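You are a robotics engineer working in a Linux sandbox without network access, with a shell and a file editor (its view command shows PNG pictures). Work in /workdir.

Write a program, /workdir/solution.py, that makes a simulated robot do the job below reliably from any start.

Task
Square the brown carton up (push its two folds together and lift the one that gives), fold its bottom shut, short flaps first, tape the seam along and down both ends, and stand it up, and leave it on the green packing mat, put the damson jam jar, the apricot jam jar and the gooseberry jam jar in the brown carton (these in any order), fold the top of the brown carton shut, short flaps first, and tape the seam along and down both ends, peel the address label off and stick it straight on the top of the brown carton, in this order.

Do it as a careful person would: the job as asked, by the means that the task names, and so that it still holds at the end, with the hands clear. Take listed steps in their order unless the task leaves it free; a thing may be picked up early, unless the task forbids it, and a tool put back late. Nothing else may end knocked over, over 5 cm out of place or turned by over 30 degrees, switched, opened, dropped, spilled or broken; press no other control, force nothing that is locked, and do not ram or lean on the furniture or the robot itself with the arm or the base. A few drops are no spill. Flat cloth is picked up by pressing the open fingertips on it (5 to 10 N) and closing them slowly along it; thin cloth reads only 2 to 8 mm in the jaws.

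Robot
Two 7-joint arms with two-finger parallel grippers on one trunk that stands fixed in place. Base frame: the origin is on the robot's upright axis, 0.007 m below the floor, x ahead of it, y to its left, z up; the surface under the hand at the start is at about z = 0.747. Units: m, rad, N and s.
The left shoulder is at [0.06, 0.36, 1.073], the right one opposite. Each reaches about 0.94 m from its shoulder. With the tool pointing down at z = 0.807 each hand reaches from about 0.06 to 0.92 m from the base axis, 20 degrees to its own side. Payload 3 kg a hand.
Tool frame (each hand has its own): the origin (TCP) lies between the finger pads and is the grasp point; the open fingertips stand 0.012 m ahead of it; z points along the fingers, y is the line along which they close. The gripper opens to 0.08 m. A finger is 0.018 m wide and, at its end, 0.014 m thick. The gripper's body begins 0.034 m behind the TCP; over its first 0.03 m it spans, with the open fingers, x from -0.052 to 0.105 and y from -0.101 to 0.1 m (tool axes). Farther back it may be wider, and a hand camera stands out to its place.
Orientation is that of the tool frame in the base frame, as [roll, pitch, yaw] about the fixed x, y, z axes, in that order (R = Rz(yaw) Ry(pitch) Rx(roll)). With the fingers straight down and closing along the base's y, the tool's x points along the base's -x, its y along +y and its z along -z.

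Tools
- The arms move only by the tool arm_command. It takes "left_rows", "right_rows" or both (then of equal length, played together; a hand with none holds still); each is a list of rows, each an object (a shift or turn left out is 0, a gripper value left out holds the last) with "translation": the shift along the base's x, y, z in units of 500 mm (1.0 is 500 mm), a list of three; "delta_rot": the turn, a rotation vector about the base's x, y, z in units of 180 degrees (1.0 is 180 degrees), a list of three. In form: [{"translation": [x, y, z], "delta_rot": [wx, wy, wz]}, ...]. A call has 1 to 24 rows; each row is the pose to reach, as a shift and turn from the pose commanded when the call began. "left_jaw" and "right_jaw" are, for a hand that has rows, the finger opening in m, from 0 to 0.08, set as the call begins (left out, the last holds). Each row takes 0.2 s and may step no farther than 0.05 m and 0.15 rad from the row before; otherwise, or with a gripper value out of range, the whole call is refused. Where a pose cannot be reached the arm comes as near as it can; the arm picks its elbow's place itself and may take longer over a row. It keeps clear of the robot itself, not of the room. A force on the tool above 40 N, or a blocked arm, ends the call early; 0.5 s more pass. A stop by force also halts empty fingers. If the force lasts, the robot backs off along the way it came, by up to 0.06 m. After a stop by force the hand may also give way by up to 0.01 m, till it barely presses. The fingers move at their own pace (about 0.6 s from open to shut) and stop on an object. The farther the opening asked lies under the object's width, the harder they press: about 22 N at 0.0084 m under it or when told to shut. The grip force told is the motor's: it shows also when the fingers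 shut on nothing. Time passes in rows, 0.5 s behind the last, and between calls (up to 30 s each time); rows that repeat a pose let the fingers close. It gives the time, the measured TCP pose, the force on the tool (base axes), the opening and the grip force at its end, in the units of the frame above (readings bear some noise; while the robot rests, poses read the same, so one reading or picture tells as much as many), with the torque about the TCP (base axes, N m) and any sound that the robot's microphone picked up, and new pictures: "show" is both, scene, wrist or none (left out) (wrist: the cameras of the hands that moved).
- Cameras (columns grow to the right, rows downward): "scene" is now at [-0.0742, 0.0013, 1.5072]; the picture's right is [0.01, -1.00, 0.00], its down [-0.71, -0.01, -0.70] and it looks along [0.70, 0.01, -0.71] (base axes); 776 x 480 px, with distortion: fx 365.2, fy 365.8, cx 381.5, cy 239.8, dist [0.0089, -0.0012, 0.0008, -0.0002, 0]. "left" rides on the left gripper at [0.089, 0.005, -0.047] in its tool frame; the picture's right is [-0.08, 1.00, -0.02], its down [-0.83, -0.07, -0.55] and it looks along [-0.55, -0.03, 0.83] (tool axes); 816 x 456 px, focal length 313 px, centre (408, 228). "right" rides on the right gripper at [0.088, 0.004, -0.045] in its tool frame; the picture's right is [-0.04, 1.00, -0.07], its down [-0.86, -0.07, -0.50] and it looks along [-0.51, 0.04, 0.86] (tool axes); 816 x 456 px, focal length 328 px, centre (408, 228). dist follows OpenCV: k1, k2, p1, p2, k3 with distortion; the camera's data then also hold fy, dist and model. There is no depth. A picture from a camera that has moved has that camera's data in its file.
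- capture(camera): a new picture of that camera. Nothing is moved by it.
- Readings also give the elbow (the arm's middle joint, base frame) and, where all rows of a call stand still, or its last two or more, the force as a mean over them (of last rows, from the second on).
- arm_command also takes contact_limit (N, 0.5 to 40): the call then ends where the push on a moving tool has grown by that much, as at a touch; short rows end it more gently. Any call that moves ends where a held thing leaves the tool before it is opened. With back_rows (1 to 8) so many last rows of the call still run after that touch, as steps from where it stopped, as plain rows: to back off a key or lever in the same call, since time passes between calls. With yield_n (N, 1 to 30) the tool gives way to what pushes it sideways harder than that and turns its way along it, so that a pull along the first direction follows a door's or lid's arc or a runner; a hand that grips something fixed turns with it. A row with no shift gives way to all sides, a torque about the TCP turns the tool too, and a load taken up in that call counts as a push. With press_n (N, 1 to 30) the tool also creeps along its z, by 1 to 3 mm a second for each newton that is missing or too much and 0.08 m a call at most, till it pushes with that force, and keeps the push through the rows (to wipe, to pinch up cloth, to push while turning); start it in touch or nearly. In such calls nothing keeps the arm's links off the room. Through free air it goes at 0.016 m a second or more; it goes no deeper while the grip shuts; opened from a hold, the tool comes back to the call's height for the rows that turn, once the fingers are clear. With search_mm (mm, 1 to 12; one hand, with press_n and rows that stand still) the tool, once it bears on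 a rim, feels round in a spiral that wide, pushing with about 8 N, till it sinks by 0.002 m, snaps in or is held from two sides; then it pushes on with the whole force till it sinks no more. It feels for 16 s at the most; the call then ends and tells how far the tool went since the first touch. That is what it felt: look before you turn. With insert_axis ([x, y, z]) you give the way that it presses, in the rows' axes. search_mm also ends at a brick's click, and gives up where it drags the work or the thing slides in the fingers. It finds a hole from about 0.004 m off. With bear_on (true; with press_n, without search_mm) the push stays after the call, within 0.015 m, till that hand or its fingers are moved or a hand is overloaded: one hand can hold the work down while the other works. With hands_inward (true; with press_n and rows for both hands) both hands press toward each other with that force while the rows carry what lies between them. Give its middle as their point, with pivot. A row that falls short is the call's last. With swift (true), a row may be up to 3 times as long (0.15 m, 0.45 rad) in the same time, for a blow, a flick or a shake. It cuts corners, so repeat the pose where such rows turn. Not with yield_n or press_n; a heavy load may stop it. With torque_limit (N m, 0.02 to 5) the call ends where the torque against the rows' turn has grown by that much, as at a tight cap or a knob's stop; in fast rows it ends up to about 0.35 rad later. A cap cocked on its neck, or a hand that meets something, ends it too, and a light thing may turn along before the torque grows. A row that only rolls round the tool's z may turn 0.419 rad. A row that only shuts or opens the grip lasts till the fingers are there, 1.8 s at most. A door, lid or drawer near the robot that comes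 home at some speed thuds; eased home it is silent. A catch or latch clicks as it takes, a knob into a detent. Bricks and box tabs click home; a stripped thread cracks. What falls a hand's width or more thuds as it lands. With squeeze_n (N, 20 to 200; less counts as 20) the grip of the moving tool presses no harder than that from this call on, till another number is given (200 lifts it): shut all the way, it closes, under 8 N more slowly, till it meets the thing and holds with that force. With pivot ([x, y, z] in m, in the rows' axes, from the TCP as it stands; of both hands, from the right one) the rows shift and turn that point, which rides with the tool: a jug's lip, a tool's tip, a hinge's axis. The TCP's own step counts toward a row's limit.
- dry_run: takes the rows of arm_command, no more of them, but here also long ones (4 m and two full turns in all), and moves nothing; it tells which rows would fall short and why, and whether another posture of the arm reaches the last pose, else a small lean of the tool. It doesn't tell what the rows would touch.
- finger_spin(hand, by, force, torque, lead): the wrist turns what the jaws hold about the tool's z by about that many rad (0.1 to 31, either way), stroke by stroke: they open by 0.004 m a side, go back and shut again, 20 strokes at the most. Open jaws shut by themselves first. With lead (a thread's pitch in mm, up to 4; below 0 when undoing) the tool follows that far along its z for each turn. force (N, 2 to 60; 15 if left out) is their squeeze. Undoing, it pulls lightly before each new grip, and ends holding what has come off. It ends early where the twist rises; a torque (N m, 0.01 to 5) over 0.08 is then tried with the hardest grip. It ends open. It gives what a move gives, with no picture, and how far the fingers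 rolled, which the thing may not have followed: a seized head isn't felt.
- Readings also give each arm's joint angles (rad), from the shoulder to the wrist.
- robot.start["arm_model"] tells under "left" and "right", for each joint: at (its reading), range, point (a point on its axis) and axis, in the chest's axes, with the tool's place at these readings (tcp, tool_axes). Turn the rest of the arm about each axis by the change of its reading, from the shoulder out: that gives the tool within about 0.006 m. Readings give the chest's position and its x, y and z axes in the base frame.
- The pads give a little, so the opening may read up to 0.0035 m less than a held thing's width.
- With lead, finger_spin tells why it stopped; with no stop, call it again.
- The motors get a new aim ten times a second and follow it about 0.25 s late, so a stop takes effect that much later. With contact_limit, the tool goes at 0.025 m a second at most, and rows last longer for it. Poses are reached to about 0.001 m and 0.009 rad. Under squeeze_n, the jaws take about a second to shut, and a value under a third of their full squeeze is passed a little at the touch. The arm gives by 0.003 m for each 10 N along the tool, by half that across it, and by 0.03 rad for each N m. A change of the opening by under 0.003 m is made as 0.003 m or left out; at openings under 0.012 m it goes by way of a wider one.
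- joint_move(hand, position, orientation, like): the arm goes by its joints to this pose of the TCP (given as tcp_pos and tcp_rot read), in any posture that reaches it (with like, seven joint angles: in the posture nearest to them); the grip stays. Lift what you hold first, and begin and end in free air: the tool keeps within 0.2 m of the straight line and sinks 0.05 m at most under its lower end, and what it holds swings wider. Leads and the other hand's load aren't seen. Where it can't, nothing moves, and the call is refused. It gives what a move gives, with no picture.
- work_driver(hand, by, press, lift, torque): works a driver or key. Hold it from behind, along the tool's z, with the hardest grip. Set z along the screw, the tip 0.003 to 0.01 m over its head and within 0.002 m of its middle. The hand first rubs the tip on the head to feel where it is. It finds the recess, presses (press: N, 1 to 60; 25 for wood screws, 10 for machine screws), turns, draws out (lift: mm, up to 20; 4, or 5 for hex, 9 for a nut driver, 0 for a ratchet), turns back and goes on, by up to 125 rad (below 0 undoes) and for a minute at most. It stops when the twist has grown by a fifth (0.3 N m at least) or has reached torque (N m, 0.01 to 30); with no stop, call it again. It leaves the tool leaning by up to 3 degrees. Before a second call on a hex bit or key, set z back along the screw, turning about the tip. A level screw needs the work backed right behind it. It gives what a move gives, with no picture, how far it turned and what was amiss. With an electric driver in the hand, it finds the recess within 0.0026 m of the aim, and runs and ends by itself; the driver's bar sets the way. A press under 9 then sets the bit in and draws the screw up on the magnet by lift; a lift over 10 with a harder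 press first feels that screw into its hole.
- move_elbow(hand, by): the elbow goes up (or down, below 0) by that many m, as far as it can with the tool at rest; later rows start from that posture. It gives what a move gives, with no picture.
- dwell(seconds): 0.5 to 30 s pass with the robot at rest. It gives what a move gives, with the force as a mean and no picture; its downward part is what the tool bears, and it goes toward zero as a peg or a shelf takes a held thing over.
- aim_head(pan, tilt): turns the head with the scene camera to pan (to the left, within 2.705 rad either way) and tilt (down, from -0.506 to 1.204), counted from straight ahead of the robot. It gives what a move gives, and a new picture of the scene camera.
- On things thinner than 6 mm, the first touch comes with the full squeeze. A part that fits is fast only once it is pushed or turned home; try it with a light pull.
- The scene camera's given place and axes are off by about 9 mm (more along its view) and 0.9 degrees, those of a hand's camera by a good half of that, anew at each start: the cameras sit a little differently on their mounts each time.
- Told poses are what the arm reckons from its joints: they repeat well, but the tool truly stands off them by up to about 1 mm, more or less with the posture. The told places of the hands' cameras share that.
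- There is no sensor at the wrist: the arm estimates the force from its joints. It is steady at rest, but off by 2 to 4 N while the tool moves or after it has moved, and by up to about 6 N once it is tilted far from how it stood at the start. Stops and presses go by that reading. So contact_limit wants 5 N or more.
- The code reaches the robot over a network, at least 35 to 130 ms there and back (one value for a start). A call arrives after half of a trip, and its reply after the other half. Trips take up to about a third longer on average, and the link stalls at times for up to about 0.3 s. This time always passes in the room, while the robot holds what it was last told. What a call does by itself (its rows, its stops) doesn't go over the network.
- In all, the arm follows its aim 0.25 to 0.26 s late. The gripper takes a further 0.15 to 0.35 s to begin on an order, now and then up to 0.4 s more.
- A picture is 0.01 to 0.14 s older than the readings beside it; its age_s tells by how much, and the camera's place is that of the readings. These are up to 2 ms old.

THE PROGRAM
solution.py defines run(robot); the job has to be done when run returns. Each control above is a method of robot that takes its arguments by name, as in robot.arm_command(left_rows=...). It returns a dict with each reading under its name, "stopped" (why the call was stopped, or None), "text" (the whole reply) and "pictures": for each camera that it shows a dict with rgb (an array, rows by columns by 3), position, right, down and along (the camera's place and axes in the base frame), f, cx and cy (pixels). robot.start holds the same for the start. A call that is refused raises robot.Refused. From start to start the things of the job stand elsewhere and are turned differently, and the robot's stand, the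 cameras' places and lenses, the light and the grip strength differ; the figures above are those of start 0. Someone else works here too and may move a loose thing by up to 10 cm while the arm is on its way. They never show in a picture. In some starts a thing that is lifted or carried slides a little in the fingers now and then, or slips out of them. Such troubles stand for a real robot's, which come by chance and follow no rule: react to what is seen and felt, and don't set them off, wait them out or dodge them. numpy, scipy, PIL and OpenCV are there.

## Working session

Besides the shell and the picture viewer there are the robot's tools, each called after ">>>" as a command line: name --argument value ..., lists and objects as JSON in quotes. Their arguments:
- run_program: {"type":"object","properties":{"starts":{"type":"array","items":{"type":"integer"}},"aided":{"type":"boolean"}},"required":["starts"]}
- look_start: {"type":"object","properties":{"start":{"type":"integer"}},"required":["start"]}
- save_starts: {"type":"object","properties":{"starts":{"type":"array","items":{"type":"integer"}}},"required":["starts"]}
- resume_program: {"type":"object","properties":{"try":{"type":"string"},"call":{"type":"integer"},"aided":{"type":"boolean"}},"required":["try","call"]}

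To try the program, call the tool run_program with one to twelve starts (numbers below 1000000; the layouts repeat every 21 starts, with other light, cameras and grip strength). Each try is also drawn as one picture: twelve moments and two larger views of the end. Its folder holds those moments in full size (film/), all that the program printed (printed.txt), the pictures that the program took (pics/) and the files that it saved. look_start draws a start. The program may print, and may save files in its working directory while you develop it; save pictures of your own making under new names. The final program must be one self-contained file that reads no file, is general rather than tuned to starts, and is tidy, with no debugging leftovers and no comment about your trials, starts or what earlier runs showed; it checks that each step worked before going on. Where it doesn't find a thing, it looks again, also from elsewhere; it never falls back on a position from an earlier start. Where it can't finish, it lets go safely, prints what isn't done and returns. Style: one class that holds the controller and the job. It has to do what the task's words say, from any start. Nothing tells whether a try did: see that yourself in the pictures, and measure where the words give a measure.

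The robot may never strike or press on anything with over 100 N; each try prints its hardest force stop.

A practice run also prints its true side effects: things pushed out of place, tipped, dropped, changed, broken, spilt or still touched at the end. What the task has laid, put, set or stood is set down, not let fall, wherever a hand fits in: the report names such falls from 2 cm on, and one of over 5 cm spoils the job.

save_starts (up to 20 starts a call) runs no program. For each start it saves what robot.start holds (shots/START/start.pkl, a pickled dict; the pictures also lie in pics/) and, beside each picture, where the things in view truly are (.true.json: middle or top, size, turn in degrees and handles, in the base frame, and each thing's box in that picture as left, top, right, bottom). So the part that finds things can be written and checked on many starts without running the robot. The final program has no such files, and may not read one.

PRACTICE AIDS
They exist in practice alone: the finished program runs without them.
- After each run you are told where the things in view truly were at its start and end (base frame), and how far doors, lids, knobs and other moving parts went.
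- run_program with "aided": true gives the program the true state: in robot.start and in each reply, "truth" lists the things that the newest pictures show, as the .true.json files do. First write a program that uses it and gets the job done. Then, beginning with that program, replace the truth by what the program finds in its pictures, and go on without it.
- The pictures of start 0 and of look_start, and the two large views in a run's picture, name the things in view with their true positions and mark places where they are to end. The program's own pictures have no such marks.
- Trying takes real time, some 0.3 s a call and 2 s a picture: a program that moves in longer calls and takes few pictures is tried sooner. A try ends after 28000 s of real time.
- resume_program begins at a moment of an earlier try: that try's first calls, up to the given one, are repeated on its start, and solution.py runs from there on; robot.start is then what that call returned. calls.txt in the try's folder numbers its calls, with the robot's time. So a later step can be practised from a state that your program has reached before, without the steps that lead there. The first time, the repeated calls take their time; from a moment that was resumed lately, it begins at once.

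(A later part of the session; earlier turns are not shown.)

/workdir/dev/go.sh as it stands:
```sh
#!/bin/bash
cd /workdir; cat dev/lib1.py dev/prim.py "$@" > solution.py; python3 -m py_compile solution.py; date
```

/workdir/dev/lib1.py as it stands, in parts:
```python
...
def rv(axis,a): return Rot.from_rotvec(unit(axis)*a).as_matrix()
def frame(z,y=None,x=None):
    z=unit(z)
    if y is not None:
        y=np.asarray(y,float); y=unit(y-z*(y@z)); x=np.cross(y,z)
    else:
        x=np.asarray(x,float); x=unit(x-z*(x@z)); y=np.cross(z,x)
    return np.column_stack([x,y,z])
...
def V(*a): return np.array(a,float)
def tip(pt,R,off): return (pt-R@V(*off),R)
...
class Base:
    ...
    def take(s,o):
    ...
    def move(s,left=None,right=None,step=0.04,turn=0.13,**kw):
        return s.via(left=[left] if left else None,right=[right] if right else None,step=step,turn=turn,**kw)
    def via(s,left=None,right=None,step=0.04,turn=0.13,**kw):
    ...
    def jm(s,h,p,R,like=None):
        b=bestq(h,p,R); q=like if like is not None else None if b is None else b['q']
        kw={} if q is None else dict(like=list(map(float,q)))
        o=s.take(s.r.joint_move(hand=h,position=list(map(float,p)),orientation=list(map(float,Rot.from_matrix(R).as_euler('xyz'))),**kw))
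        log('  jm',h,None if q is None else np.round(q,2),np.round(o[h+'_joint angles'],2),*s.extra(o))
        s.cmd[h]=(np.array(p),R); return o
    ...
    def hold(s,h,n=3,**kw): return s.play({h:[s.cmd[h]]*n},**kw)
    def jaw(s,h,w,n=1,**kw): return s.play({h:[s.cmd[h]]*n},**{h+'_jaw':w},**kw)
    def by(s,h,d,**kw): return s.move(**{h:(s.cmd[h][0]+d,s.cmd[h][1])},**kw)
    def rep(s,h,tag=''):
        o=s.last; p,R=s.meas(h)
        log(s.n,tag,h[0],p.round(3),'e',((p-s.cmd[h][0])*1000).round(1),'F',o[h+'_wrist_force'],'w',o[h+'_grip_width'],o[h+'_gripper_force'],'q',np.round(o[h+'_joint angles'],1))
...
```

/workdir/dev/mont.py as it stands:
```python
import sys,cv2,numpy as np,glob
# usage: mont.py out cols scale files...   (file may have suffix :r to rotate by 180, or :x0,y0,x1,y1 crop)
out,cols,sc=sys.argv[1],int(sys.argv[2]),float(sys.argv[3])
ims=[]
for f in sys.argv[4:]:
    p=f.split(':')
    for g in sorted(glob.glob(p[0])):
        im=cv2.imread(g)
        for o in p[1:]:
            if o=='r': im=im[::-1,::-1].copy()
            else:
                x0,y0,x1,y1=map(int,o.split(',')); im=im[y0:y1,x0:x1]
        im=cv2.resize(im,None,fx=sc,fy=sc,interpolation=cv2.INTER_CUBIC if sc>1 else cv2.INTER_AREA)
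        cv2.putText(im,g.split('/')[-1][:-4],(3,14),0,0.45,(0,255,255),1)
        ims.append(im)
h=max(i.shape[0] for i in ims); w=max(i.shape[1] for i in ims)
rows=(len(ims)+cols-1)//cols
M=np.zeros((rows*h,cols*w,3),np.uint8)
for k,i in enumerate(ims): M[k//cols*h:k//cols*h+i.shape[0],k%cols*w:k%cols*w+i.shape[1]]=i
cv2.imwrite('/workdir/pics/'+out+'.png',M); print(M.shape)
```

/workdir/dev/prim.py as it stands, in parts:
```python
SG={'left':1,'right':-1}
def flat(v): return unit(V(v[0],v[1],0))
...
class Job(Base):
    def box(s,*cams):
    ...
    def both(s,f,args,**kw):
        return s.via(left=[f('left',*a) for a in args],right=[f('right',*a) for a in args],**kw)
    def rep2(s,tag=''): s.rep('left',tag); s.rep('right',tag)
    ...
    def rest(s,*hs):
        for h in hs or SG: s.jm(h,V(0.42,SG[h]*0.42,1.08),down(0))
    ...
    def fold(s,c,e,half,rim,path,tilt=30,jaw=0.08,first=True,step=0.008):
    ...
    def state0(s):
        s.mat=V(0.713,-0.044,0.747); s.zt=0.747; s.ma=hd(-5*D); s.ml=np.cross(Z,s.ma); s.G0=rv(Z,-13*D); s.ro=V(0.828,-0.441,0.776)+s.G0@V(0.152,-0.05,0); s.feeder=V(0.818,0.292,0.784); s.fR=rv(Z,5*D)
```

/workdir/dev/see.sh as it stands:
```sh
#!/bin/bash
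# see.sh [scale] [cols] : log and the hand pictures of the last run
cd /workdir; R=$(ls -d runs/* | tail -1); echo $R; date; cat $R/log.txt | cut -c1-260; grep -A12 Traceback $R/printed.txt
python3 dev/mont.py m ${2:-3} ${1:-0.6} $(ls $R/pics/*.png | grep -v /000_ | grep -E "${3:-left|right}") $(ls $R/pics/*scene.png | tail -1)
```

>>> resume_program --try "019_start0" --call 62 --aided true

```text
start 0: the program ran to its end; ended at 182 s after 41 calls; force stops 4, the hardest at 49 N; side effects: none; picture: runs/020_start0/film.png
truly, at the start (base frame, m): brown carton middle [0.743, -0.018, 0.749], turned -99.0 degrees; green packing mat top [0.713, -0.044, 0.747], turned -95.0 degrees; damson jam jar middle [0.518, -0.104, 0.779], turned 65.0 degrees; brown carton inside top [0.701, -0.011, 0.82], turned -99.0 degrees; apricot jam jar middle [0.553, -0.331, 0.779], turned 151.0 degrees; gooseberry jam jar middle [0.771, -0.297, 0.779], turned -94.0 degrees; address label middle [0.778, 0.288, 0.822], turned -85.0 degrees; brown carton right bottom flap middle [0.636, -0.173, 0.751], turned to -0.0 degrees (shut 90.0, open 0.0); brown carton back bottom flap middle [0.637, -0.142, 0.757], turned to 0.0 degrees (shut 90.0, open 0.0); brown carton right wall middle [0.715, -0.186, 0.751], turned to 2.0 degrees (shut 90.0, open 0.0); brown carton back wall middle [0.72, -0.156, 0.757], turned to 178.0 degrees (shut 90.0, open 0.0); brown carton left bottom flap middle [0.669, 0.025, 0.755], turned to 0.0 degrees (shut 90.0, open 0.0); label feeder middle [0.818, 0.292, 0.784], turned -85.0 degrees; brown carton front bottom flap middle [0.66, -0.004, 0.749], turned to 0.0 degrees (shut 90.0, open 0.0); brown carton left wall middle [0.748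, 0.012, 0.755], turned to 2.0 degrees (shut 90.0, open 0.0); brown carton back top flap middle [0.803, -0.17, 0.757], turned to 0.0 degrees (shut 90.0, open 0.0)
truly, at the end (base frame, m): brown carton middle [0.578, -0.061, 0.866], turned -92.0 degrees; green packing mat top [0.713, -0.044, 0.747], turned -95.0 degrees; damson jam jar middle [0.503, -0.508, 0.779], turned 31.0 degrees; brown carton inside top [0.649, -0.063, 0.908], turned -92.0 degrees; apricot jam jar middle [0.488, -0.667, 0.779], turned 151.0 degrees; gooseberry jam jar middle [0.495, -0.588, 0.779], turned -125.0 degrees; address label middle [0.778, 0.288, 0.822], turned -85.0 degrees; brown carton left bottom flap middle [0.652, 0.038, 0.946], turned to 0.0 degrees (shut 90.0, open 0.0); brown carton right bottom flap middle [0.647, -0.165, 0.946], turned to 0.0 degrees (shut 90.0, open 0.0); brown carton left wall middle [0.652, 0.038, 0.866], turned to 89.3 degrees (shut 90.0, open 0.0); brown carton right wall middle [0.647, -0.165, 0.866], turned to 89.3 degrees (shut 90.0, open 0.0); brown carton back bottom flap middle [0.721, -0.066, 0.95], turned to 0.0 degrees (shut 90.0, open 0.0); brown carton front bottom flap middle [0.578, -0.061, 0.95], turned to 0.0 degrees (shut 90.0, open 0.0); brown carton left top flap middle [0.652, 0.038, 0.786], turned to 0.0 degrees (shut 90.0, open 0.0); brown carton right top flap middle [0.647, -0.165, 0.786], turned to -0.0 degrees (shut 90.0, open 0.0); brown carton back wall middle [0.721, -0.066, 0.866], turned to 90.7 degrees (shut 90.0, open 0.0)
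truly, parts that move: brown carton right bottom flap turns from 90 (shut) to 0 (open) degrees: -0 at the start, -0 to -0 on the way, 0 at the end; brown carton back bottom flap turns from 90 (shut) to 0 (open) degrees: 0 at the start, 0 to 0 on the way, 0 at the end; brown carton right wall turns from 90 (shut) to 0 (open) degrees: 2 at the start, 2 to 135 on the way, 89.3 at the end; brown carton back wall turns from 90 (shut) to 0 (open) degrees: 178 at the start, 45 to 178 on the way, 90.7 at the end; brown carton left bottom flap turns from 90 (shut) to 0 (open) degrees: 0 at the start, 0 to 0 on the way, 0 at the end; brown carton front bottom flap turns from 90 (shut) to 0 (open) degrees: 0 at the start, 0 to 0 on the way, 0 at the end; brown carton left wall turns from 90 (shut) to 0 (open) degrees: 2 at the start, 2 to 135 on the way, 89.3 at the end; brown carton back top flap turns from 90 (shut) to 0 (open) degrees: 0 at the start, 0 to 0 on the way, 0 at the end
```

```bash
cd /workdir && dev/see.sh 0.55 3 | grep -v jm | cut -c1-92
```

```text
runs/020_start0
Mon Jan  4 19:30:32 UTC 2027
3 press0 l [0.602 0.27  0.759] e [ 2.1 -0.3  8.3] F [-2.7, 1.4, 18.6] w 0.0505 1.1 q [ 0.1  
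  ! 4 stopped in row 5 (left hand): the force on the tool passed its limit at 44 N (the read
4 slide l [0.614 0.27  0.759] e [0. 0. 0.] F [-1.5, 0.1, 2.7] w 0.0499 0.0 q [ 0.1  0.6  0. 
5 slide l [0.577 0.27  0.759] e [ 7.1 -0.5  8.3] F [13.8, 1.9, 15.8] w 0.0468 0.1 q [ 0.1  0
8 press-20 l [0.6   0.258 0.762] e [ 0.2  0.1 14.4] F [-12.3, 5.4, 36.2] w 0.0499 0.4 q [ 0.
  ! 9 stopped in row 2 (left hand): the force on the tool passed its limit at 49 N (the read
9 slide l [0.601 0.258 0.762] e [0. 0. 0.] F [-1.7, -1.4, 5.4] w 0.0493 0.0 q [ 0.4  0.6 -0.
10 slide l [0.583 0.257 0.762] e [13.1 -0.8 14.3] F [26.2, 4.4, 29.9] w 0.0437 0.1 q [ 0.4  
14 press0 r [ 0.6   -0.28   0.759] e [ 0.3 -0.2  8.1] F [-6.4, -1.3, 17.8] w 0.0505 1.4 q [ 
  ! 15 stopped in row 4 (right hand): the force on the tool passed its limit at 40 N (the re
15 slide r [ 0.608 -0.28   0.759] e [0. 0. 0.] F [0.5, 0.1, -0.2] w 0.0499 0.2 q [ 0.1  0.6 
16 slide r [ 0.578 -0.28   0.759] e [ 7.7 -0.2  8.3] F [14.6, -0.1, 12.5] w 0.0468 0.1 q [ 0
19 press-20 r [ 0.601 -0.267  0.761] e [ 0.8  0.5 13.7] F [-11.2, -6.9, 35.3] w 0.0505 1.0 q
  ! 20 stopped in row 2 (right hand): the force on the tool passed its limit at 48 N (the re
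20 slide r [ 0.601 -0.267  0.761] e [0. 0. 0.] F [0.9, -1.4, -0.2] w 0.0499 0.2 q [ 0.4  0.6
21 slide r [ 0.583 -0.267  0.762] e [13.4  1.1 14.1] F [25.3, -2.8, 27.3] w 0.044 0.1 q [ 0.
23  A bb=0 bw=100.7 lb=0 lt=0 lw=79.3 rb=-0 rt=-0 rw=79.3
   box [ 0.6405 -0.0237  0.8195] l [0.03 1.   0.  ] a [ 1.   -0.03  0.  ] res 0.002
26 beside l [0.645 0.127 0.841] e [-0.3 -0.3 -0.5] F [-0.7, -0.1, 2.3] w 0.0694 0.0 q [-0.3 
26 beside r [ 0.636 -0.175  0.842] e [ 0.1 -0.3 -0. ] F [-2.6, 0.1, 0.2] w 0.0698 0.0 q [-0.
27 squeeze l [0.646 0.093 0.842] e [1.9 6.8 0.6] F [-2.0, 11.8, 4.3] w 0.0698 0.4 q [-0.3  0
27 squeeze r [ 0.638 -0.139  0.842] e [ 1.1 -5.3  0.9] F [-3.0, -10.7, 4.3] w 0.0704 1.0 q [
squeeze 10.982332356255082
29  A bb=0 bt=0 bw=90.9 lb=0 lt=0 lw=89.1 rb=-0 rt=-0 rw=89.1
   box [ 0.642  -0.023   0.8271] l [ 0.02  1.   -0.  ] a [ 1.   -0.02 -0.  ] res 0.001
squeeze 10.893903737092085
31  A bb=0 bt=0 bw=90.5 lb=0 lt=0 lw=89.5 rb=-0 rt=-0 rw=89.5
   box [ 0.6435 -0.0299  0.8578] l [0.03 1.   0.  ] a [ 0.97 -0.03 -0.25] res 0.002
squeeze 10.672279265225669
33  A bb=0 bt=0 bw=90 lb=0 lt=0 lw=90 rb=-0 rt=-0 rw=90
   box [ 0.6453 -0.0402  0.885 ] l [0.03 1.   0.01] a [ 0.79 -0.02 -0.61] res 0.002
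squeeze 10.39083933142554
35  A bb=0 bt=0 bw=90.1 lb=0 lt=0 lw=89.9 rb=0 rt=-0 rw=89.9
   box [ 0.6483 -0.0503  0.8933] l [0.03 1.   0.  ] a [ 0.5  -0.01 -0.86] res 0.002
squeeze 10.555803666292574
37  A bb=0 bt=0 bw=90.3 lb=0 lt=0 lw=89.7 rb=0 rt=-0 rw=89.7
   box [ 0.6513 -0.0637  0.8734] l [0.04 1.   0.  ] a [ 0.  0. -1.] res 0.002
38 down l [0.677 0.052 0.865] e [ 1.4  6.4 -0.6] F [-0.3, 10.1, 1.5] w 0.0698 0.2 q [-0.2  1
38 down r [ 0.669 -0.18   0.867] e [ 0.9 -5.6  1. ] F [-2.1, -10.1, 1.5] w 0.0701 0.8 q [-0.
41  A bb=0 bw=90.7 fb=0 lb=0 lt=0 lw=89.3 rb=0 rt=-0 rw=89.3
   box [ 0.6495 -0.0635  0.866 ] l [0.03 1.   0.  ] a [ 0. -0. -1.] res 0.001
(264, 1281, 3)
```

```bash
cd /workdir
cat > dev/e7.py <<'EOF'
def run(robot):
    s=Job(robot); s.state0(); zt=s.zt
    c,B=s.box(); l=flat(B[:,0]); r=c[2]+0.0443
    s.fold(c,l,0.1018,r,[(0.03,0.055),(-0.02,0.045)]); s.box()
    s.fold(c,l,0.1018,r,[(-0.035,0.02),(-0.03,0.004)],first=False); s.box('left','scene')
    s.fold(c,l,0.1018,r,[(-0.03,0.02),(0.0,0.06)],first=False); s.box()
    s.fold(c,l,0.1018,r,[(-0.03,0.02),(-0.03,0.004)],first=False); robot.dwell(seconds=10); s.n+=1
    s.fold(c,l,0.1018,r,[(-0.03,0.02),(0.0,0.06)],first=False); s.box()
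    s.fold(c,l,0.1018,r,[(-0.03,0.02),(-0.03,0),(-0.028,-0.018)],first=False); s.box('left','scene')
    s.fold(c,l,0.1018,r,[(-0.03,0),(-0.03,0.02),(0.0,0.15)],first=False); s.box('left','scene')
    robot.dwell(seconds=10); s.n+=1; s.box()
EOF
dev/go.sh dev/e7.py
```

```text
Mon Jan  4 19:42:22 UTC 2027
```

>>> resume_program --try "020_start0" --call 103 --aided true

```text
start 0: the program ran to its end; ended at 234 s after 23 calls; force stops 4, the hardest at 49 N; side effects: none; picture: runs/021_start0/film.png
truly, at the start (base frame, m): brown carton middle [0.743, -0.018, 0.749], turned -99.0 degrees; green packing mat top [0.713, -0.044, 0.747], turned -95.0 degrees; damson jam jar middle [0.518, -0.104, 0.779], turned 65.0 degrees; brown carton inside top [0.701, -0.011, 0.82], turned -99.0 degrees; apricot jam jar middle [0.553, -0.331, 0.779], turned 151.0 degrees; gooseberry jam jar middle [0.771, -0.297, 0.779], turned -94.0 degrees; address label middle [0.778, 0.288, 0.822], turned -85.0 degrees; brown carton right bottom flap middle [0.636, -0.173, 0.751], turned to -0.0 degrees (shut 90.0, open 0.0); brown carton back bottom flap middle [0.637, -0.142, 0.757], turned to 0.0 degrees (shut 90.0, open 0.0); brown carton right wall middle [0.715, -0.186, 0.751], turned to 2.0 degrees (shut 90.0, open 0.0); brown carton back wall middle [0.72, -0.156, 0.757], turned to 178.0 degrees (shut 90.0, open 0.0); brown carton left bottom flap middle [0.669, 0.025, 0.755], turned to 0.0 degrees (shut 90.0, open 0.0); label feeder middle [0.818, 0.292, 0.784], turned -85.0 degrees; brown carton front bottom flap middle [0.66, -0.004, 0.749], turned to 0.0 degrees (shut 90.0, open 0.0); brown carton left wall middle [0.748, 0.012, 0.755], turned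 to 2.0 degrees (shut 90.0, open 0.0); brown carton back top flap middle [0.803, -0.17, 0.757], turned to 0.0 degrees (shut 90.0, open 0.0)
truly, at the end (base frame, m): brown carton middle [0.577, -0.061, 0.866], turned -91.0 degrees; damson jam jar middle [0.503, -0.508, 0.779], turned 31.0 degrees; brown carton inside top [0.649, -0.062, 0.908], turned -91.0 degrees; apricot jam jar middle [0.488, -0.667, 0.779], turned 151.0 degrees; gooseberry jam jar middle [0.495, -0.588, 0.779], turned -125.0 degrees; address label middle [0.778, 0.288, 0.822], turned -85.0 degrees; brown carton left bottom flap middle [0.649, 0.006, 0.927], turned to 62.4 degrees (shut 90.0, open 0.0); brown carton right bottom flap middle [0.648, -0.134, 0.927], turned to 62.1 degrees (shut 90.0, open 0.0); brown carton back bottom flap middle [0.72, -0.067, 0.95], turned to 0.0 degrees (shut 90.0, open 0.0); brown carton front bottom flap middle [0.577, -0.061, 0.95], turned to 0.0 degrees (shut 90.0, open 0.0); brown carton left wall middle [0.651, 0.038, 0.866], turned to 88.4 degrees (shut 90.0, open 0.0); brown carton right wall middle [0.647, -0.166, 0.866], turned to 88.4 degrees (shut 90.0, open 0.0); brown carton back wall middle [0.72, -0.067, 0.866], turned to 91.6 degrees (shut 90.0, open 0.0); brown carton left top flap middle [0.651, 0.038, 0.786], turned to 0.0 degrees (shut 90.0, open 0.0); brown carton right top flap middle [0.647, -0.166, 0.786], turned to -0.0 degrees (shut 90.0, open 0.0); brown carton front top flap middle [0.577, -0.061, 0.782], turned to 0.9 degrees (shut 90.0, open 0.0)
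truly, parts that move: brown carton right bottom flap turns from 90 (shut) to 0 (open) degrees: -0 at the start, -0 to 120.1 on the way, 62.1 at the end; brown carton back bottom flap turns from 90 (shut) to 0 (open) degrees: 0 at the start, 0 to 0 on the way, 0 at the end; brown carton right wall turns from 90 (shut) to 0 (open) degrees: 2 at the start, 2 to 90 on the way, 88.4 at the end; brown carton back wall turns from 90 (shut) to 0 (open) degrees: 178 at the start, 90 to 178 on the way, 91.6 at the end; brown carton left bottom flap turns from 90 (shut) to 0 (open) degrees: 0 at the start, 0 to 121.3 on the way, 62.4 at the end; brown carton front bottom flap turns from 90 (shut) to 0 (open) degrees: 0 at the start, 0 to 0 on the way, 0 at the end; brown carton left wall turns from 90 (shut) to 0 (open) degrees: 2 at the start, 2 to 90 on the way, 88.4 at the end; brown carton back top flap turns from 90 (shut) to 0 (open) degrees: 0 at the start, 0 to 0.5 on the way, 0.4 at the end
```

```bash
cd /workdir && dev/see.sh 0.55 2 | grep -v jm | cut -c1-150
```

```text
runs/021_start0
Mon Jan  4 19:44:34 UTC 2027
1  A bb=0 bt=0 bw=90.7 fb=0 lb=0 lt=0 lw=89.3 rb=0 rt=-0 rw=89.3
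   box [ 0.6495 -0.0635  0.866 ] l [0.03 1.   0.  ] a [-0.  0. -1.] res 0.002
5 fold l [0.653 0.061 0.946] e [0.6 1.9 0.2] F [-0.3, 5.4, 1.3] w 0.0784 0.1 q [-0.1  0.5  0.6  1.9  0.4  0.7  0.1]
5 fold r [ 0.646 -0.188  0.946] e [-0.3 -2.1  0. ] F [-1.5, -6.2, -1.6] w 0.079 0.1 q [-0.5  0.4  0.7  2.1  0.4  0.7 -0.1]
6  A bb=0 bt=0.1 bw=90.6 fb=0 lb=32.3 lt=0 lw=89.4 rb=32.6 rt=-0 rw=89.4
   box [ 0.6495 -0.0642  0.8676] l [ 0.03  1.   -0.  ] a [-0. -0. -1.] res 0.002
7 fold l [0.653 0.047 0.908] e [ 0.5 -1.6  3.5] F [-0.9, -1.7, 7.6] w 0.08 0.9 q [-0.1  0.6  0.6  1.9  0.4  0.6  0. ]
7 fold r [ 0.647 -0.175  0.908] e [0.4 1.2 3.8] F [1.6, 1.3, 6.5] w 0.08 0.1 q [-0.4  0.5  0.7  2.1  0.4  0.6 -0.1]
9  A bb=0 bt=0.2 bw=90.7 fb=0 lb=78.6 lt=0 lw=89.3 rb=78.9 rt=-0 rw=89.3
   box [ 0.6495 -0.064   0.866 ] l [0.03 1.   0.  ] a [-0.  0. -1.] res 0.002
10 fold l [0.653 0.079 0.961] e [ 0.3 -0.2  0.3] F [-0.3, 0.0, 1.0] w 0.0794 0.1 q [-0.2  0.4  0.6  1.9  0.4  0.7  0. ]
10 fold r [ 0.646 -0.206  0.961] e [ 0.2 -0.   0.3] F [0.3, -0.5, 0.6] w 0.08 0.1 q [-0.5  0.4  0.7  2.1  0.4  0.8 -0.1]
11  A bb=0 bt=0.3 bw=91.2 fb=0 lb=38.8 lt=0 lw=88.8 rb=39.1 rt=-0 rw=88.8
   box [ 0.649  -0.0645  0.866 ] l [0.02 1.   0.  ] a [ 0.  0. -1.] res 0.002
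12 fold l [0.653 0.048 0.908] e [ 0.5 -1.1  3.2] F [0.8, -2.4, 8.1] w 0.08 1.1 q [-0.1  0.6  0.6  1.9  0.4  0.6  0. ]
12 fold r [ 0.647 -0.174  0.907] e [0.6 1.6 2.3] F [1.3, 3.2, 7.0] w 0.08 0.6 q [-0.4  0.5  0.7  2.1  0.4  0.6 -0.1]
14 fold l [0.652 0.079 0.96 ] e [-0.5 -0.3 -0.2] F [-0.6, 0.1, -0.5] w 0.0794 0.0 q [-0.2  0.4  0.6  1.9  0.4  0.7  0. ]
14 fold r [ 0.646 -0.206  0.962] e [ 0.  -0.2  0.9] F [0.5, 0.9, -1.2] w 0.08 0.0 q [-0.5  0.4  0.7  2.1  0.4  0.7 -0.1]
15  A bb=0 bt=0.4 bw=91.4 fb=0 lb=46.4 lt=0 lw=88.6 rb=47.4 rt=-0 rw=88.6
   box [ 0.649  -0.0644  0.866 ] l [0.02 1.   0.  ] a [ 0.  0. -1.] res 0.002
16 fold l [0.653 0.051 0.886] e [ 0.3 -0.   2.9] F [-1.1, 0.2, 6.6] w 0.08 1.2 q [-0.1  0.6  0.6  1.9  0.4  0.6  0. ]
16 fold r [ 0.647 -0.178  0.885] e [0.4 0.4 2.5] F [2.7, 0.3, 5.0] w 0.08 0.5 q [-0.4  0.5  0.7  2.1  0.3  0.6 -0.1]
18  A bb=0 bt=0.4 bw=91.4 fb=0 lb=121.3 lt=0 lw=88.6 rb=120.1 rt=-0 rw=88.6
   box [ 0.649 -0.064  0.866] l [0.02 1.   0.  ] a [ 0.  0. -1.] res 0.001
19 fold l [0.653 0.078 1.051] e [-0.1 -0.4 -0.1] F [-0.4, 0.2, 1.2] w 0.0794 0.1 q [-0.2  0.3  0.6  1.8  0.4  0.9  0.1]
19 fold r [ 0.646 -0.206  1.051] e [0.4 0.1 0.7] F [0.1, 0.7, -1.2] w 0.08 0.0 q [-0.6  0.2  0.7  2.   0.5  1.  -0.1]
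21  A bb=0 bw=91.6 fb=0 ft=0.9 lb=62.4 lt=0 lw=88.4 rb=62.1 rt=-0 rw=88.4
   box [ 0.6488 -0.064   0.866 ] l [ 0.02  1.   -0.  ] a [ 0. -0. -1.] res 0.002
23  A bb=0 bw=91.6 fb=0 ft=0.9 lb=62.4 lt=0 lw=88.4 rb=62.1 rt=-0 rw=88.4
   box [ 0.6488 -0.064   0.866 ] l [ 0.02  1.   -0.  ] a [ 0. -0. -1.] res 0.002
(528, 898, 3)
```

View /workdir/pics/m.png

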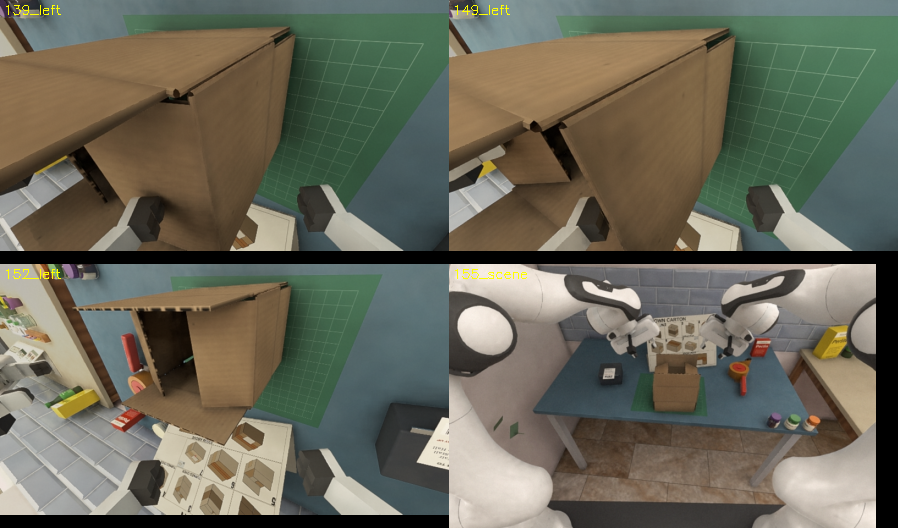

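```bash
cd /workdir && cat >> dev/prim.py <<'EOF'
    def wait(s,t):
        while t>0: s.take(s.r.dwell(seconds=min(t,30))); t-=30
    def swing(s,h,c,e,top,ang,c2,y):
        R=frame(-Z,y=y); g=V(c[0],c[1],top-0.014)+e*0.0718
        s.jm(h,g+0.08*Z,R); s.move(**{h:(g,R),h+'_jaw':0.04},step=0.02); s.jaw(h,0); s.rep(h,'pinch')
        s.via(**{h:[(V(*(c+(c2-c)*k)[:2],g[2])+rv(Z,ang*k)@e*0.0718,rv(Z,ang*k)@R) for k in np.linspace(0,1,9)[1:]]},step=0.015,turn=0.1)
        s.jaw(h,0.04); s.by(h,0.08*Z)
    def fold2(s,c,e,half,rim,path,jaw=0.04,first=True,step=0.008):
        # both fingers on the flap, cameras outward; path: (flap angle, radius, tilt)
        def pose(h,a,r,t,up=0):
            out=SG[h]*e; a*=D; R=frame(-Z*np.cos(t*D)-out*np.sin(t*D),x=out)
            return tip(V(c[0],c[1],rim+up)+out*half+r*(Z*np.cos(a)-out*np.sin(a))+0.0018*(out*np.cos(a)+Z*np.sin(a)),R,(-0.0085,0,0.012))
        if first:
            for h in SG: s.jm(h,*pose(h,*path[0],0.1))
            s.both(pose,path[:1],left_jaw=jaw,right_jaw=jaw)
        s.both(pose,path,step=step); s.rep2('fold')
EOF
cat > dev/e7.py <<'EOF'
def run(robot):
    s=Job(robot); s.state0(); zt=s.zt
    c,B=s.box(); l=flat(B[:,0]); r=c[2]+0.0443
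    for t in(10,60):
        s.fold(c,l,0.1018,r,[(-0.03,0.04),(-0.03,0),(-0.028,-0.018)],first=False,step=0.015); s.wait(t); s.rep2('held'); s.box()
        s.fold(c,l,0.1018,r,[(-0.03,0),(-0.03,0.02),(0.0,0.15)],first=False,step=0.015); s.box()
    s.rest('left'); c=s.c
    s.swing('right',c,np.cross(l,Z),c[2]+0.118,-90*D-np.arctan2(-l[0],l[1]),V(0.64,-0.04,0),-np.cross(l,Z)); s.rest('right')
    c,B=s.box(); e=flat(B[:,1]); e*=np.sign(e[1]); r=c[2]+0.048
    s.fold2(c,e,0.0718,r,[(-20,0.055,20),(0,0.052,20),(15,0.052,20)]); s.box()
    s.fold2(c,e,0.0718,r,[(30,0.05,20)],first=False); s.box()
    s.fold2(c,e,0.0718,r,[(45,0.048,20),(60,0.045,20)],first=False); s.box()
    s.fold2(c,e,0.0718,r,[(75,0.045,20),(88,0.045,20)],first=False); s.box('left','scene')
EOF
dev/go.sh dev/e7.py
```

```text
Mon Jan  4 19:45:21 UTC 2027
```

>>> resume_program --try "021_start0" --call 126 --aided true

```text
start 0: the program crashed; ended at 341 s after 23 calls; force stops 0; side effects: none; picture: runs/022_start0/film.png
truly, at the start (base frame, m): brown carton middle [0.743, -0.018, 0.749], turned -99.0 degrees; green packing mat top [0.713, -0.044, 0.747], turned -95.0 degrees; damson jam jar middle [0.518, -0.104, 0.779], turned 65.0 degrees; brown carton inside top [0.701, -0.011, 0.82], turned -99.0 degrees; apricot jam jar middle [0.553, -0.331, 0.779], turned 151.0 degrees; gooseberry jam jar middle [0.771, -0.297, 0.779], turned -94.0 degrees; address label middle [0.778, 0.288, 0.822], turned -85.0 degrees; brown carton right bottom flap middle [0.636, -0.173, 0.751], turned to -0.0 degrees (shut 90.0, open 0.0); brown carton back bottom flap middle [0.637, -0.142, 0.757], turned to 0.0 degrees (shut 90.0, open 0.0); brown carton right wall middle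 [0.715, -0.186, 0.751], turned to 2.0 degrees (shut 90.0, open 0.0); brown carton back wall middle [0.72, -0.156, 0.757], turned to 178.0 degrees (shut 90.0, open 0.0); brown carton left bottom flap middle [0.669, 0.025, 0.755], turned to 0.0 degrees (shut 90.0, open 0.0); label feeder middle [0.818, 0.292, 0.784], turned -85.0 degrees; brown carton front bottom flap middle [0.66, -0.004, 0.749], turned to 0.0 degrees (shut 90.0, open 0.0); brown carton left wall middle [0.748, 0.012, 0.755], turned to 2.0 degrees (shut 90.0, open 0.0); brown carton back top flap middle [0.803, -0.17, 0.757], turned to 0.0 degrees (shut 90.0, open 0.0)
truly, at the end (base frame, m): brown carton middle [0.644, 0.032, 0.866], turned -180.0 degrees; damson jam jar middle [0.503, -0.508, 0.779], turned 31.0 degrees; brown carton inside top [0.644, -0.04, 0.908], turned -180.0 degrees; apricot jam jar middle [0.488, -0.667, 0.779], turned 151.0 degrees; gooseberry jam jar middle [0.495, -0.588, 0.779], turned -125.0 degrees; address label middle [0.778, 0.288, 0.822], turned -85.0 degrees; brown carton right bottom flap middle [0.573, -0.042, 0.92], turned to 74.6 degrees (shut 90.0, open 0.0); brown carton back bottom flap middle [0.638, -0.112, 0.95], turned to 0.1 degrees (shut 90.0, open 0.0); brown carton front bottom flap middle [0.644, 0.032, 0.95], turned to 0.0 degrees (shut 90.0, open 0.0); brown carton right wall middle [0.539, -0.04, 0.866], turned to 87.2 degrees (shut 90.0, open 0.0); brown carton left bottom flap middle [0.708, -0.039, 0.92], turned to 73.7 degrees (shut 90.0, open 0.0); brown carton back wall middle [0.638, -0.112, 0.866], turned to 92.8 degrees (shut 90.0, open 0.0); brown carton right top flap middle [0.539, -0.04, 0.786], turned to -0.0 degrees (shut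 90.0, open 0.0); brown carton left wall middle [0.743, -0.04, 0.866], turned to 87.2 degrees (shut 90.0, open 0.0); brown carton back top flap middle [0.638, -0.112, 0.782], turned to -0.1 degrees (shut 90.0, open 0.0); brown carton front top flap middle [0.644, 0.031, 0.782], turned to 1.0 degrees (shut 90.0, open 0.0)
truly, parts that move: brown carton right bottom flap turns from 90 (shut) to 0 (open) degrees: -0 at the start, -0 to 124.1 on the way, 74.6 at the end; brown carton back bottom flap turns from 90 (shut) to 0 (open) degrees: 0 at the start, 0 to 0.1 on the way, 0.1 at the end; brown carton right wall turns from 90 (shut) to 0 (open) degrees: 2 at the start, 2 to 89.4 on the way, 87.2 at the end; brown carton back wall turns from 90 (shut) to 0 (open) degrees: 178 at the start, 90.6 to 178 on the way, 92.8 at the end; brown carton left bottom flap turns from 90 (shut) to 0 (open) degrees: 0 at the start, 0 to 122.8 on the way, 73.7 at the end; brown carton front bottom flap turns from 90 (shut) to 0 (open) degrees: 0 at the start, 0 to 0 on the way, 0 at the end; brown carton left wall turns from 90 (shut) to 0 (open) degrees: 2 at the start, 2 to 89.4 on the way, 87.2 at the end; brown carton back top flap turns from 90 (shut) to 0 (open) degrees: 0 at the start, -0.1 to 0.6 on the way, -0.1 at the end
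Traceback (most recent call last):
  File "solution.py", line 308, in run
    s.fold2(c,e,0.0718,r,[(-20,0.055,20),(0,0.052,20),(15,0.052,20)]); s.box()
    ~~~~~~~^^^^^^^^^^^^^^^^^^^^^^^^^^^^^^^^^^^^^^^^^^^^^^^^^^^^^^^^^^
  File "solution.py", line 296, in fold2
    for h in SG: s.jm(h,*pose(h,*path[0],0.1))
                 ~~~~^^^^^^^^^^^^^^^^^^^^^^^^^
  File "solution.py", line 117, in jm
    o=s.take(s.r.joint_move(hand=h,position=list(map(float,p)),orientation=list(map(float,Rot.from_matrix(R).as_euler('xyz'))),**kw))
             ~~~~~~~~~~~~~~^^^^^^^^^^^^^^^^^^^^^^^^^^^^^^^^^^^^^^^^^^^^^^^^^^^^^^^^^^^^^^^^^^^^^^^^^^^^^^^^^^^^^^^^^^^^^^^^^^^^^^^^^
Refused: it found no way there; nothing moved
```

```bash
cd /workdir && dev/see.sh 0.7 2 | grep -v jm | cut -c1-150
```

```text
runs/022_start0
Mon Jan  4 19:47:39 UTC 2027
1  A bb=0 bt=0.2 bw=91.6 fb=0 ft=0.9 lb=62.4 lt=0 lw=88.4 rb=62.1 rt=-0 rw=88.4
   box [ 0.6488 -0.064   0.866 ] l [ 0.02  1.   -0.  ] a [-0. -0. -1.] res 0.002
2 fold l [0.652 0.05  0.885] e [ 1.  -0.2  2.3] F [-0.3, 0.9, 5.7] w 0.08 1.4 q [-0.1  0.6  0.6  1.9  0.4  0.5  0. ]
2 fold r [ 0.647 -0.179  0.884] e [-0.  -0.3  1.5] F [1.7, 0.8, 6.1] w 0.08 0.4 q [-0.4  0.5  0.7  2.1  0.3  0.6 -0.1]
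3 held l [0.652 0.05  0.885] e [ 0.9 -0.3  2.2] F [-0.2, 0.9, 5.5] w 0.08 0.8 q [-0.1  0.6  0.6  1.9  0.4  0.5  0. ]
3 held r [ 0.647 -0.179  0.884] e [-0.  -0.3  1.3] F [2.0, 0.7, 5.9] w 0.08 0.1 q [-0.4  0.5  0.7  2.1  0.3  0.6 -0.1]
4  A bb=0 bt=0.5 bw=91.7 fb=0 ft=0.5 lb=121.3 lt=0 lw=88.3 rb=123.1 rt=-0 rw=88.3
   box [ 0.649 -0.064  0.866] l [0.02 1.   0.  ] a [-0.  0. -1.] res 0.002
5 fold l [0.652 0.079 1.05 ] e [ 0.4  0.6 -0.2] F [-1.3, -0.8, 1.4] w 0.0794 0.2 q [-0.2  0.3  0.6  1.9  0.4  0.9  0.1]
5 fold r [ 0.646 -0.206  1.051] e [-0.2 -0.1 -0.1] F [0.3, -0.8, -1.2] w 0.08 0.1 q [-0.6  0.2  0.7  2.   0.5  1.  -0.1]
6  A bb=0 bt=0.3 bw=92 fb=0 ft=0.8 lb=72.6 lt=0 lw=88 rb=73.6 rt=-0 rw=88
   box [ 0.6485 -0.064   0.866 ] l [0.01 1.   0.  ] a [-0.  0. -1.] res 0.002
7 fold l [0.651 0.05  0.885] e [0.3 0.1 1.9] F [-0.3, 0.6, 5.9] w 0.08 0.9 q [-0.1  0.6  0.6  1.9  0.4  0.6  0. ]
7 fold r [ 0.646 -0.179  0.884] e [-0.7 -0.9  1. ] F [0.0, 1.1, 4.6] w 0.08 0.4 q [-0.4  0.5  0.7  2.1  0.3  0.6 -0.1]
9 held l [0.651 0.05  0.884] e [ 0.2 -0.1  1.6] F [-0.1, 0.3, 5.5] w 0.08 1.6 q [-0.1  0.6  0.6  1.9  0.4  0.6  0. ]
9 held r [ 0.646 -0.179  0.883] e [-0.8 -0.6  0.7] F [-0.4, 1.3, 3.5] w 0.08 0.2 q [-0.4  0.5  0.7  2.1  0.3  0.6 -0.1]
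10  A bb=0 bt=0 bw=92.1 fb=0 ft=1 lb=122.8 lt=0 lw=87.9 rb=124 rt=-0 rw=87.9
   box [ 0.648 -0.064  0.866] l [ 0.01  1.   -0.  ] a [-0. -0. -1.] res 0.002
11 fold l [0.652 0.078 1.051] e [0.2 0.1 0.5] F [-0.8, 1.0, 1.6] w 0.0794 0.0 q [-0.2  0.3  0.6  1.9  0.4  0.9  0.1]
11 fold r [ 0.646 -0.207  1.051] e [-0.3 -0.7  0. ] F [0.4, 0.7, 1.0] w 0.08 0.0 q [-0.6  0.2  0.7  2.   0.5  1.  -0.1]
12  A bb=0 bt=0 bw=92.1 fb=0 ft=1.1 lb=73.8 lt=0 lw=87.9 rb=74.6 rt=-0 rw=87.9
   box [ 0.648 -0.064  0.866] l [ 0.01  1.   -0.  ] a [-0. -0. -1.] res 0.002
16 pinch r [ 0.72  -0.065  0.97 ] e [0.1 0.1 0.2] F [1.2, 0.0, -1.3] w 0.0034 22.1 q [ 0.4  0.6  0.1  1.4 -0.   1.1 -1.1]
21  A bb=0.1 bw=92.8 rb=74.6
   box unseen
Traceback (most recent call last):
  File "solution.py", line 308, in run
    s.fold2(c,e,0.0718,r,[(-20,0.055,20),(0,0.052,20),(15,0.052,20)]); s.box()
    ~~~~~~~^^^^^^^^^^^^^^^^^^^^^^^^^^^^^^^^^^^^^^^^^^^^^^^^^^^^^^^^^^
  File "solution.py", line 296, in fold2
    o=s.take(s.r.joint_move(hand=h,position=list(map(float,p)),orientation=list(map(float,Rot.from_matrix(R).as_euler('xyz'))),**kw))
(336, 1086, 3)
```

View /workdir/pics/m.png

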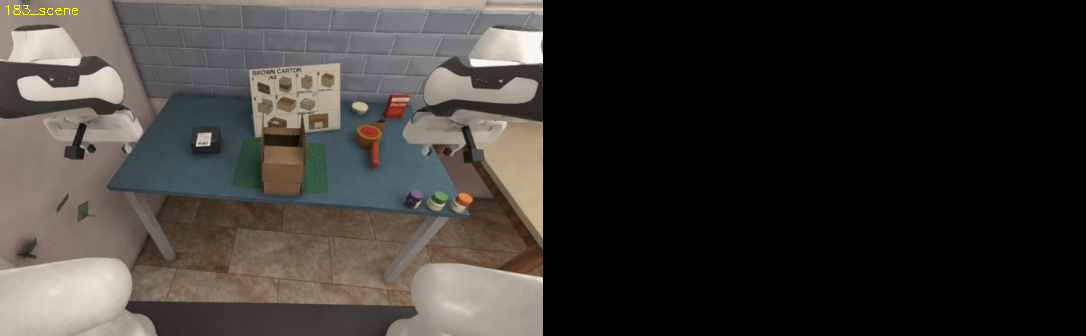

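```bash
cd /workdir
cat > dev/e7.py <<'EOF'
def run(robot):
    s=Job(robot); s.state0(); zt=s.zt
    c=V(0.641,-0.04,0.866); e=Y; r=c[2]+0.048
    s.fold2(c,e,0.0718,r,[(-20,0.055,20),(0,0.052,20),(15,0.052,20)]); s.box('left','scene')
    s.fold2(c,e,0.0718,r,[(30,0.05,20)],first=False); s.box()
    s.fold2(c,e,0.0718,r,[(45,0.048,20),(60,0.045,20)],first=False); s.box()
    s.fold2(c,e,0.0718,r,[(75,0.045,20),(88,0.045,20)],first=False); s.box()
    s.fold2(c,e,0.0718,r,[(95,0.045,20)],first=False); s.box('left','scene'); s.wait(12); s.rep2('held'); s.box()
    s.fold2(c,e,0.0718,r,[(75,0.045,20),(60,0.045,20),(45,0.048,20),(30,0.05,20)],first=False); s.box('left','scene')
EOF
dev/go.sh dev/e7.py
```

```text
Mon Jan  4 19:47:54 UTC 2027
```

>>> resume_program --try "022_start0" --call 147 --aided true

```text
start 0: the program ran to its end; ended at 366 s after 20 calls; force stops 4, the hardest at 51 N; side effects: jam carton back bottom is still touched; jam carton front bottom is still touched; picture: runs/023_start0/film.png
truly, at the start (base frame, m): brown carton middle [0.743, -0.018, 0.749], turned -99.0 degrees; green packing mat top [0.713, -0.044, 0.747], turned -95.0 degrees; damson jam jar middle [0.518, -0.104, 0.779], turned 65.0 degrees; brown carton inside top [0.701, -0.011, 0.82], turned -99.0 degrees; apricot jam jar middle [0.553, -0.331, 0.779], turned 151.0 degrees; gooseberry jam jar middle [0.771, -0.297, 0.779], turned -94.0 degrees; address label middle [0.778, 0.288, 0.822], turned -85.0 degrees; brown carton right bottom flap middle [0.636, -0.173, 0.751], turned to -0.0 degrees (shut 90.0, open 0.0); brown carton back bottom flap middle [0.637, -0.142, 0.757], turned to 0.0 degrees (shut 90.0, open 0.0); brown carton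 right wall middle [0.715, -0.186, 0.751], turned to 2.0 degrees (shut 90.0, open 0.0); brown carton back wall middle [0.72, -0.156, 0.757], turned to 178.0 degrees (shut 90.0, open 0.0); brown carton left bottom flap middle [0.669, 0.025, 0.755], turned to 0.0 degrees (shut 90.0, open 0.0); label feeder middle [0.818, 0.292, 0.784], turned -85.0 degrees; brown carton front bottom flap middle [0.66, -0.004, 0.749], turned to 0.0 degrees (shut 90.0, open 0.0); brown carton left wall middle [0.748, 0.012, 0.755], turned to 2.0 degrees (shut 90.0, open 0.0); brown carton back top flap middle [0.803, -0.17, 0.757], turned to 0.0 degrees (shut 90.0, open 0.0)
truly, at the end (base frame, m): brown carton middle [0.638, 0.031, 0.866], turned 180.0 degrees; damson jam jar middle [0.503, -0.508, 0.779], turned 31.0 degrees; brown carton inside top [0.638, -0.04, 0.908], turned 180.0 degrees; apricot jam jar middle [0.488, -0.667, 0.779], turned 151.0 degrees; gooseberry jam jar middle [0.495, -0.588, 0.779], turned -125.0 degrees; address label middle [0.778, 0.288, 0.822], turned -85.0 degrees; brown carton front bottom flap middle [0.638, 0.028, 0.95], turned to 6.1 degrees (shut 90.0, open 0.0); brown carton back bottom flap middle [0.635, -0.108, 0.949], turned to 6.5 degrees (shut 90.0, open 0.0); brown carton back wall middle [0.635, -0.112, 0.866], turned to 91.3 degrees (shut 90.0, open 0.0); brown carton left bottom flap middle [0.704, -0.04, 0.92], turned to 73.8 degrees (shut 90.0, open 0.0); brown carton right bottom flap middle [0.569, -0.041, 0.92], turned to 74.7 degrees (shut 90.0, open 0.0); brown carton left wall middle [0.739, -0.041, 0.866], turned to 88.7 degrees (shut 90.0, open 0.0); brown carton front top flap middle [0.638, 0.031, 0.782], turned to 0.8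 degrees (shut 90.0, open 0.0); brown carton right wall middle [0.535, -0.04, 0.866], turned to 88.7 degrees (shut 90.0, open 0.0); brown carton back top flap middle [0.635, -0.112, 0.782], turned to 0.5 degrees (shut 90.0, open 0.0); brown carton left top flap middle [0.739, -0.041, 0.786], turned to 0.0 degrees (shut 90.0, open 0.0)
truly, parts that move: brown carton right bottom flap turns from 90 (shut) to 0 (open) degrees: -0 at the start, -0 to 124.1 on the way, 74.7 at the end; brown carton back bottom flap turns from 90 (shut) to 0 (open) degrees: 0 at the start, 0 to 11.5 on the way, 6.5 at the end; brown carton right wall turns from 90 (shut) to 0 (open) degrees: 2 at the start, 2 to 89.9 on the way, 88.7 at the end; brown carton back wall turns from 90 (shut) to 0 (open) degrees: 178 at the start, 90.1 to 178 on the way, 91.3 at the end; brown carton left bottom flap turns from 90 (shut) to 0 (open) degrees: 0 at the start, 0 to 122.8 on the way, 73.8 at the end; brown carton front bottom flap turns from 90 (shut) to 0 (open) degrees: 0 at the start, 0 to 11.5 on the way, 6.1 at the end; brown carton left wall turns from 90 (shut) to 0 (open) degrees: 2 at the start, 2 to 89.9 on the way, 88.7 at the end; brown carton back top flap turns from 90 (shut) to 0 (open) degrees: 0 at the start, -0.1 to 0.6 on the way, 0.5 at the end
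```

```bash
cd /workdir && dev/see.sh 0.6 2 | grep -v jm | cut -c1-150
```

```text
runs/023_start0
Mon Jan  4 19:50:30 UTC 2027
4 fold l [0.642 0.036 0.974] e [1.4 3.9 0.4] F [-0.8, 8.6, 1.3] w 0.0394 0.0 q [-0.   0.4  0.5  1.9  0.1  0.8 -1.2]
4 fold r [ 0.642 -0.116  0.974] e [ 1.3 -4.1  1.2] F [0.6, -7.3, 0.4] w 0.0403 0.1 q [-0.2  0.4  0.6  2.   0.2  0.8 -1.4]
6  A bb=10.8 bt=0 bw=90.1 fb=10.7 ft=1.1 lb=74.1 lt=0 lw=89.9 rb=74.6 rw=89.9
   box [ 0.6395 -0.0405  0.866 ] l [ 1. -0.  0.] a [ 0. -0. -1.] res 0.002
7 fold l [0.646 0.036 0.97 ] e [ 4.9 15.6  2.9] F [0.2, 31.8, 8.3] w 0.0394 0.0 q [-0.   0.5  0.5  1.8  0.1  0.8 -1.2]
7 fold r [ 0.646 -0.116  0.971] e [  4.5 -15.5   4.1] F [1.6, -32.2, 6.5] w 0.0403 0.0 q [-0.2  0.4  0.6  2.   0.2  0.8 -1.3]
8  A bb=11.5 bt=-0.1 bw=90.1 fb=11.5 ft=1.3 lb=74.4 lt=0 lw=89.9 rb=74.7 rw=89.9
   box [ 0.6395 -0.0402  0.866 ] l [ 1. -0.  0.] a [ 0.  0. -1.] res 0.002
  ! 9 stopped in row 2 (right hand): the force on the tool passed its limit at 46 N (the readings are from after the stop); the commanded pose is now 
9 fold l [0.649 0.039 0.965] e [0. 0. 0.] F [-0.1, 4.0, 1.6] w 0.0394 0.1 q [-0.   0.5  0.5  1.8  0.1  0.8 -1.2]
9 fold r [ 0.648 -0.118  0.968] e [0. 0. 0.] F [1.3, -4.4, -1.0] w 0.0403 0.1 q [-0.2  0.4  0.6  2.   0.2  0.8 -1.3]
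10  A bb=10.4 bt=-0.1 bw=90.1 fb=9.7 ft=1.2 lb=73.8 lt=0 lw=89.9 rb=74.6 rw=89.9
   box [ 0.6395 -0.04    0.866 ] l [ 1. -0.  0.] a [ 0.  0. -1.] res 0.002
  ! 11 stopped in row 5 (right hand): the force on the tool passed its limit at 50 N (the readings are from after the stop); the commanded pose is now
11 fold l [0.653 0.041 0.956] e [0. 0. 0.] F [0.1, 5.2, 2.7] w 0.0394 0.1 q [-0.   0.5  0.5  1.8  0.1  0.7 -1.2]
11 fold r [ 0.65  -0.121  0.957] e [0. 0. 0.] F [2.5, -4.0, 0.2] w 0.0403 0.1 q [-0.2  0.4  0.6  2.   0.1  0.7 -1.3]
12  A bb=8.9 bt=0.2 bw=90.2 fb=8.5 ft=1 lb=73.8 lt=0 lw=89.8 rb=74.6 rw=89.8
   box [ 0.6393 -0.0405  0.8659] l [ 1. -0.  0.] a [ 0. -0. -1.] res 0.002
  ! 13 stopped in row 5 (right hand): the force on the tool passed its limit at 48 N (the readings are from after the stop); the commanded pose is now
13 fold l [0.655 0.043 0.944] e [0. 0. 0.] F [0.3, 4.7, 1.5] w 0.0394 0.1 q [-0.   0.5  0.5  1.8  0.1  0.7 -1.2]
13 fold r [ 0.653 -0.124  0.946] e [0. 0. 0.] F [2.0, -4.4, 0.4] w 0.0403 0.1 q [-0.2  0.4  0.6  2.   0.1  0.7 -1.3]
15  A bb=6.6 bt=0.2 bw=90.2 fb=6.1 ft=0.9 lb=73.7 lt=0 lw=89.9 rb=74.6 rw=89.9
   box [ 0.6393 -0.0405  0.8659] l [ 1. -0.  0.] a [ 0. -0. -1.] res 0.002
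16 held l [0.655 0.043 0.945] e [0.1 0.  1. ] F [0.1, 5.0, 1.8] w 0.0394 0.0 q [-0.   0.5  0.5  1.8  0.1  0.7 -1.2]
16 held r [ 0.653 -0.124  0.947] e [-0.3 -0.1  0.7] F [1.9, -5.2, 0.8] w 0.0403 0.0 q [-0.2  0.4  0.6  2.   0.1  0.7 -1.3]
17  A bb=6.6 bt=0.2 bw=90.2 fb=6.1 ft=0.9 lb=73.7 lt=0 lw=89.8 rb=74.6 rw=89.8
   box [ 0.6393 -0.0405  0.8659] l [ 1. -0.  0.] a [ 0. -0. -1.] res 0.002
  ! 18 stopped in row 4 (right hand): the force on the tool passed its limit at 51 N (the readings are from after the stop); the commanded pose is now
18 fold l [0.655 0.043 0.944] e [0. 0. 0.] F [0.0, 6.5, 1.8] w 0.0394 0.2 q [-0.   0.5  0.5  1.8  0.1  0.7 -1.2]
18 fold r [ 0.653 -0.124  0.946] e [0. 0. 0.] F [1.6, -5.4, 0.7] w 0.0403 0.1 q [-0.2  0.4  0.6  2.   0.1  0.7 -1.3]
20  A bb=6.5 bt=0.5 bw=91.3 fb=6.1 ft=0.8 lb=73.8 lt=0 lw=88.7 rb=74.7 rw=88.7
   box [ 0.6367 -0.0405  0.8659] l [ 1. -0.  0.] a [ 0. -0. -1.] res 0.002
(576, 980, 3)
```

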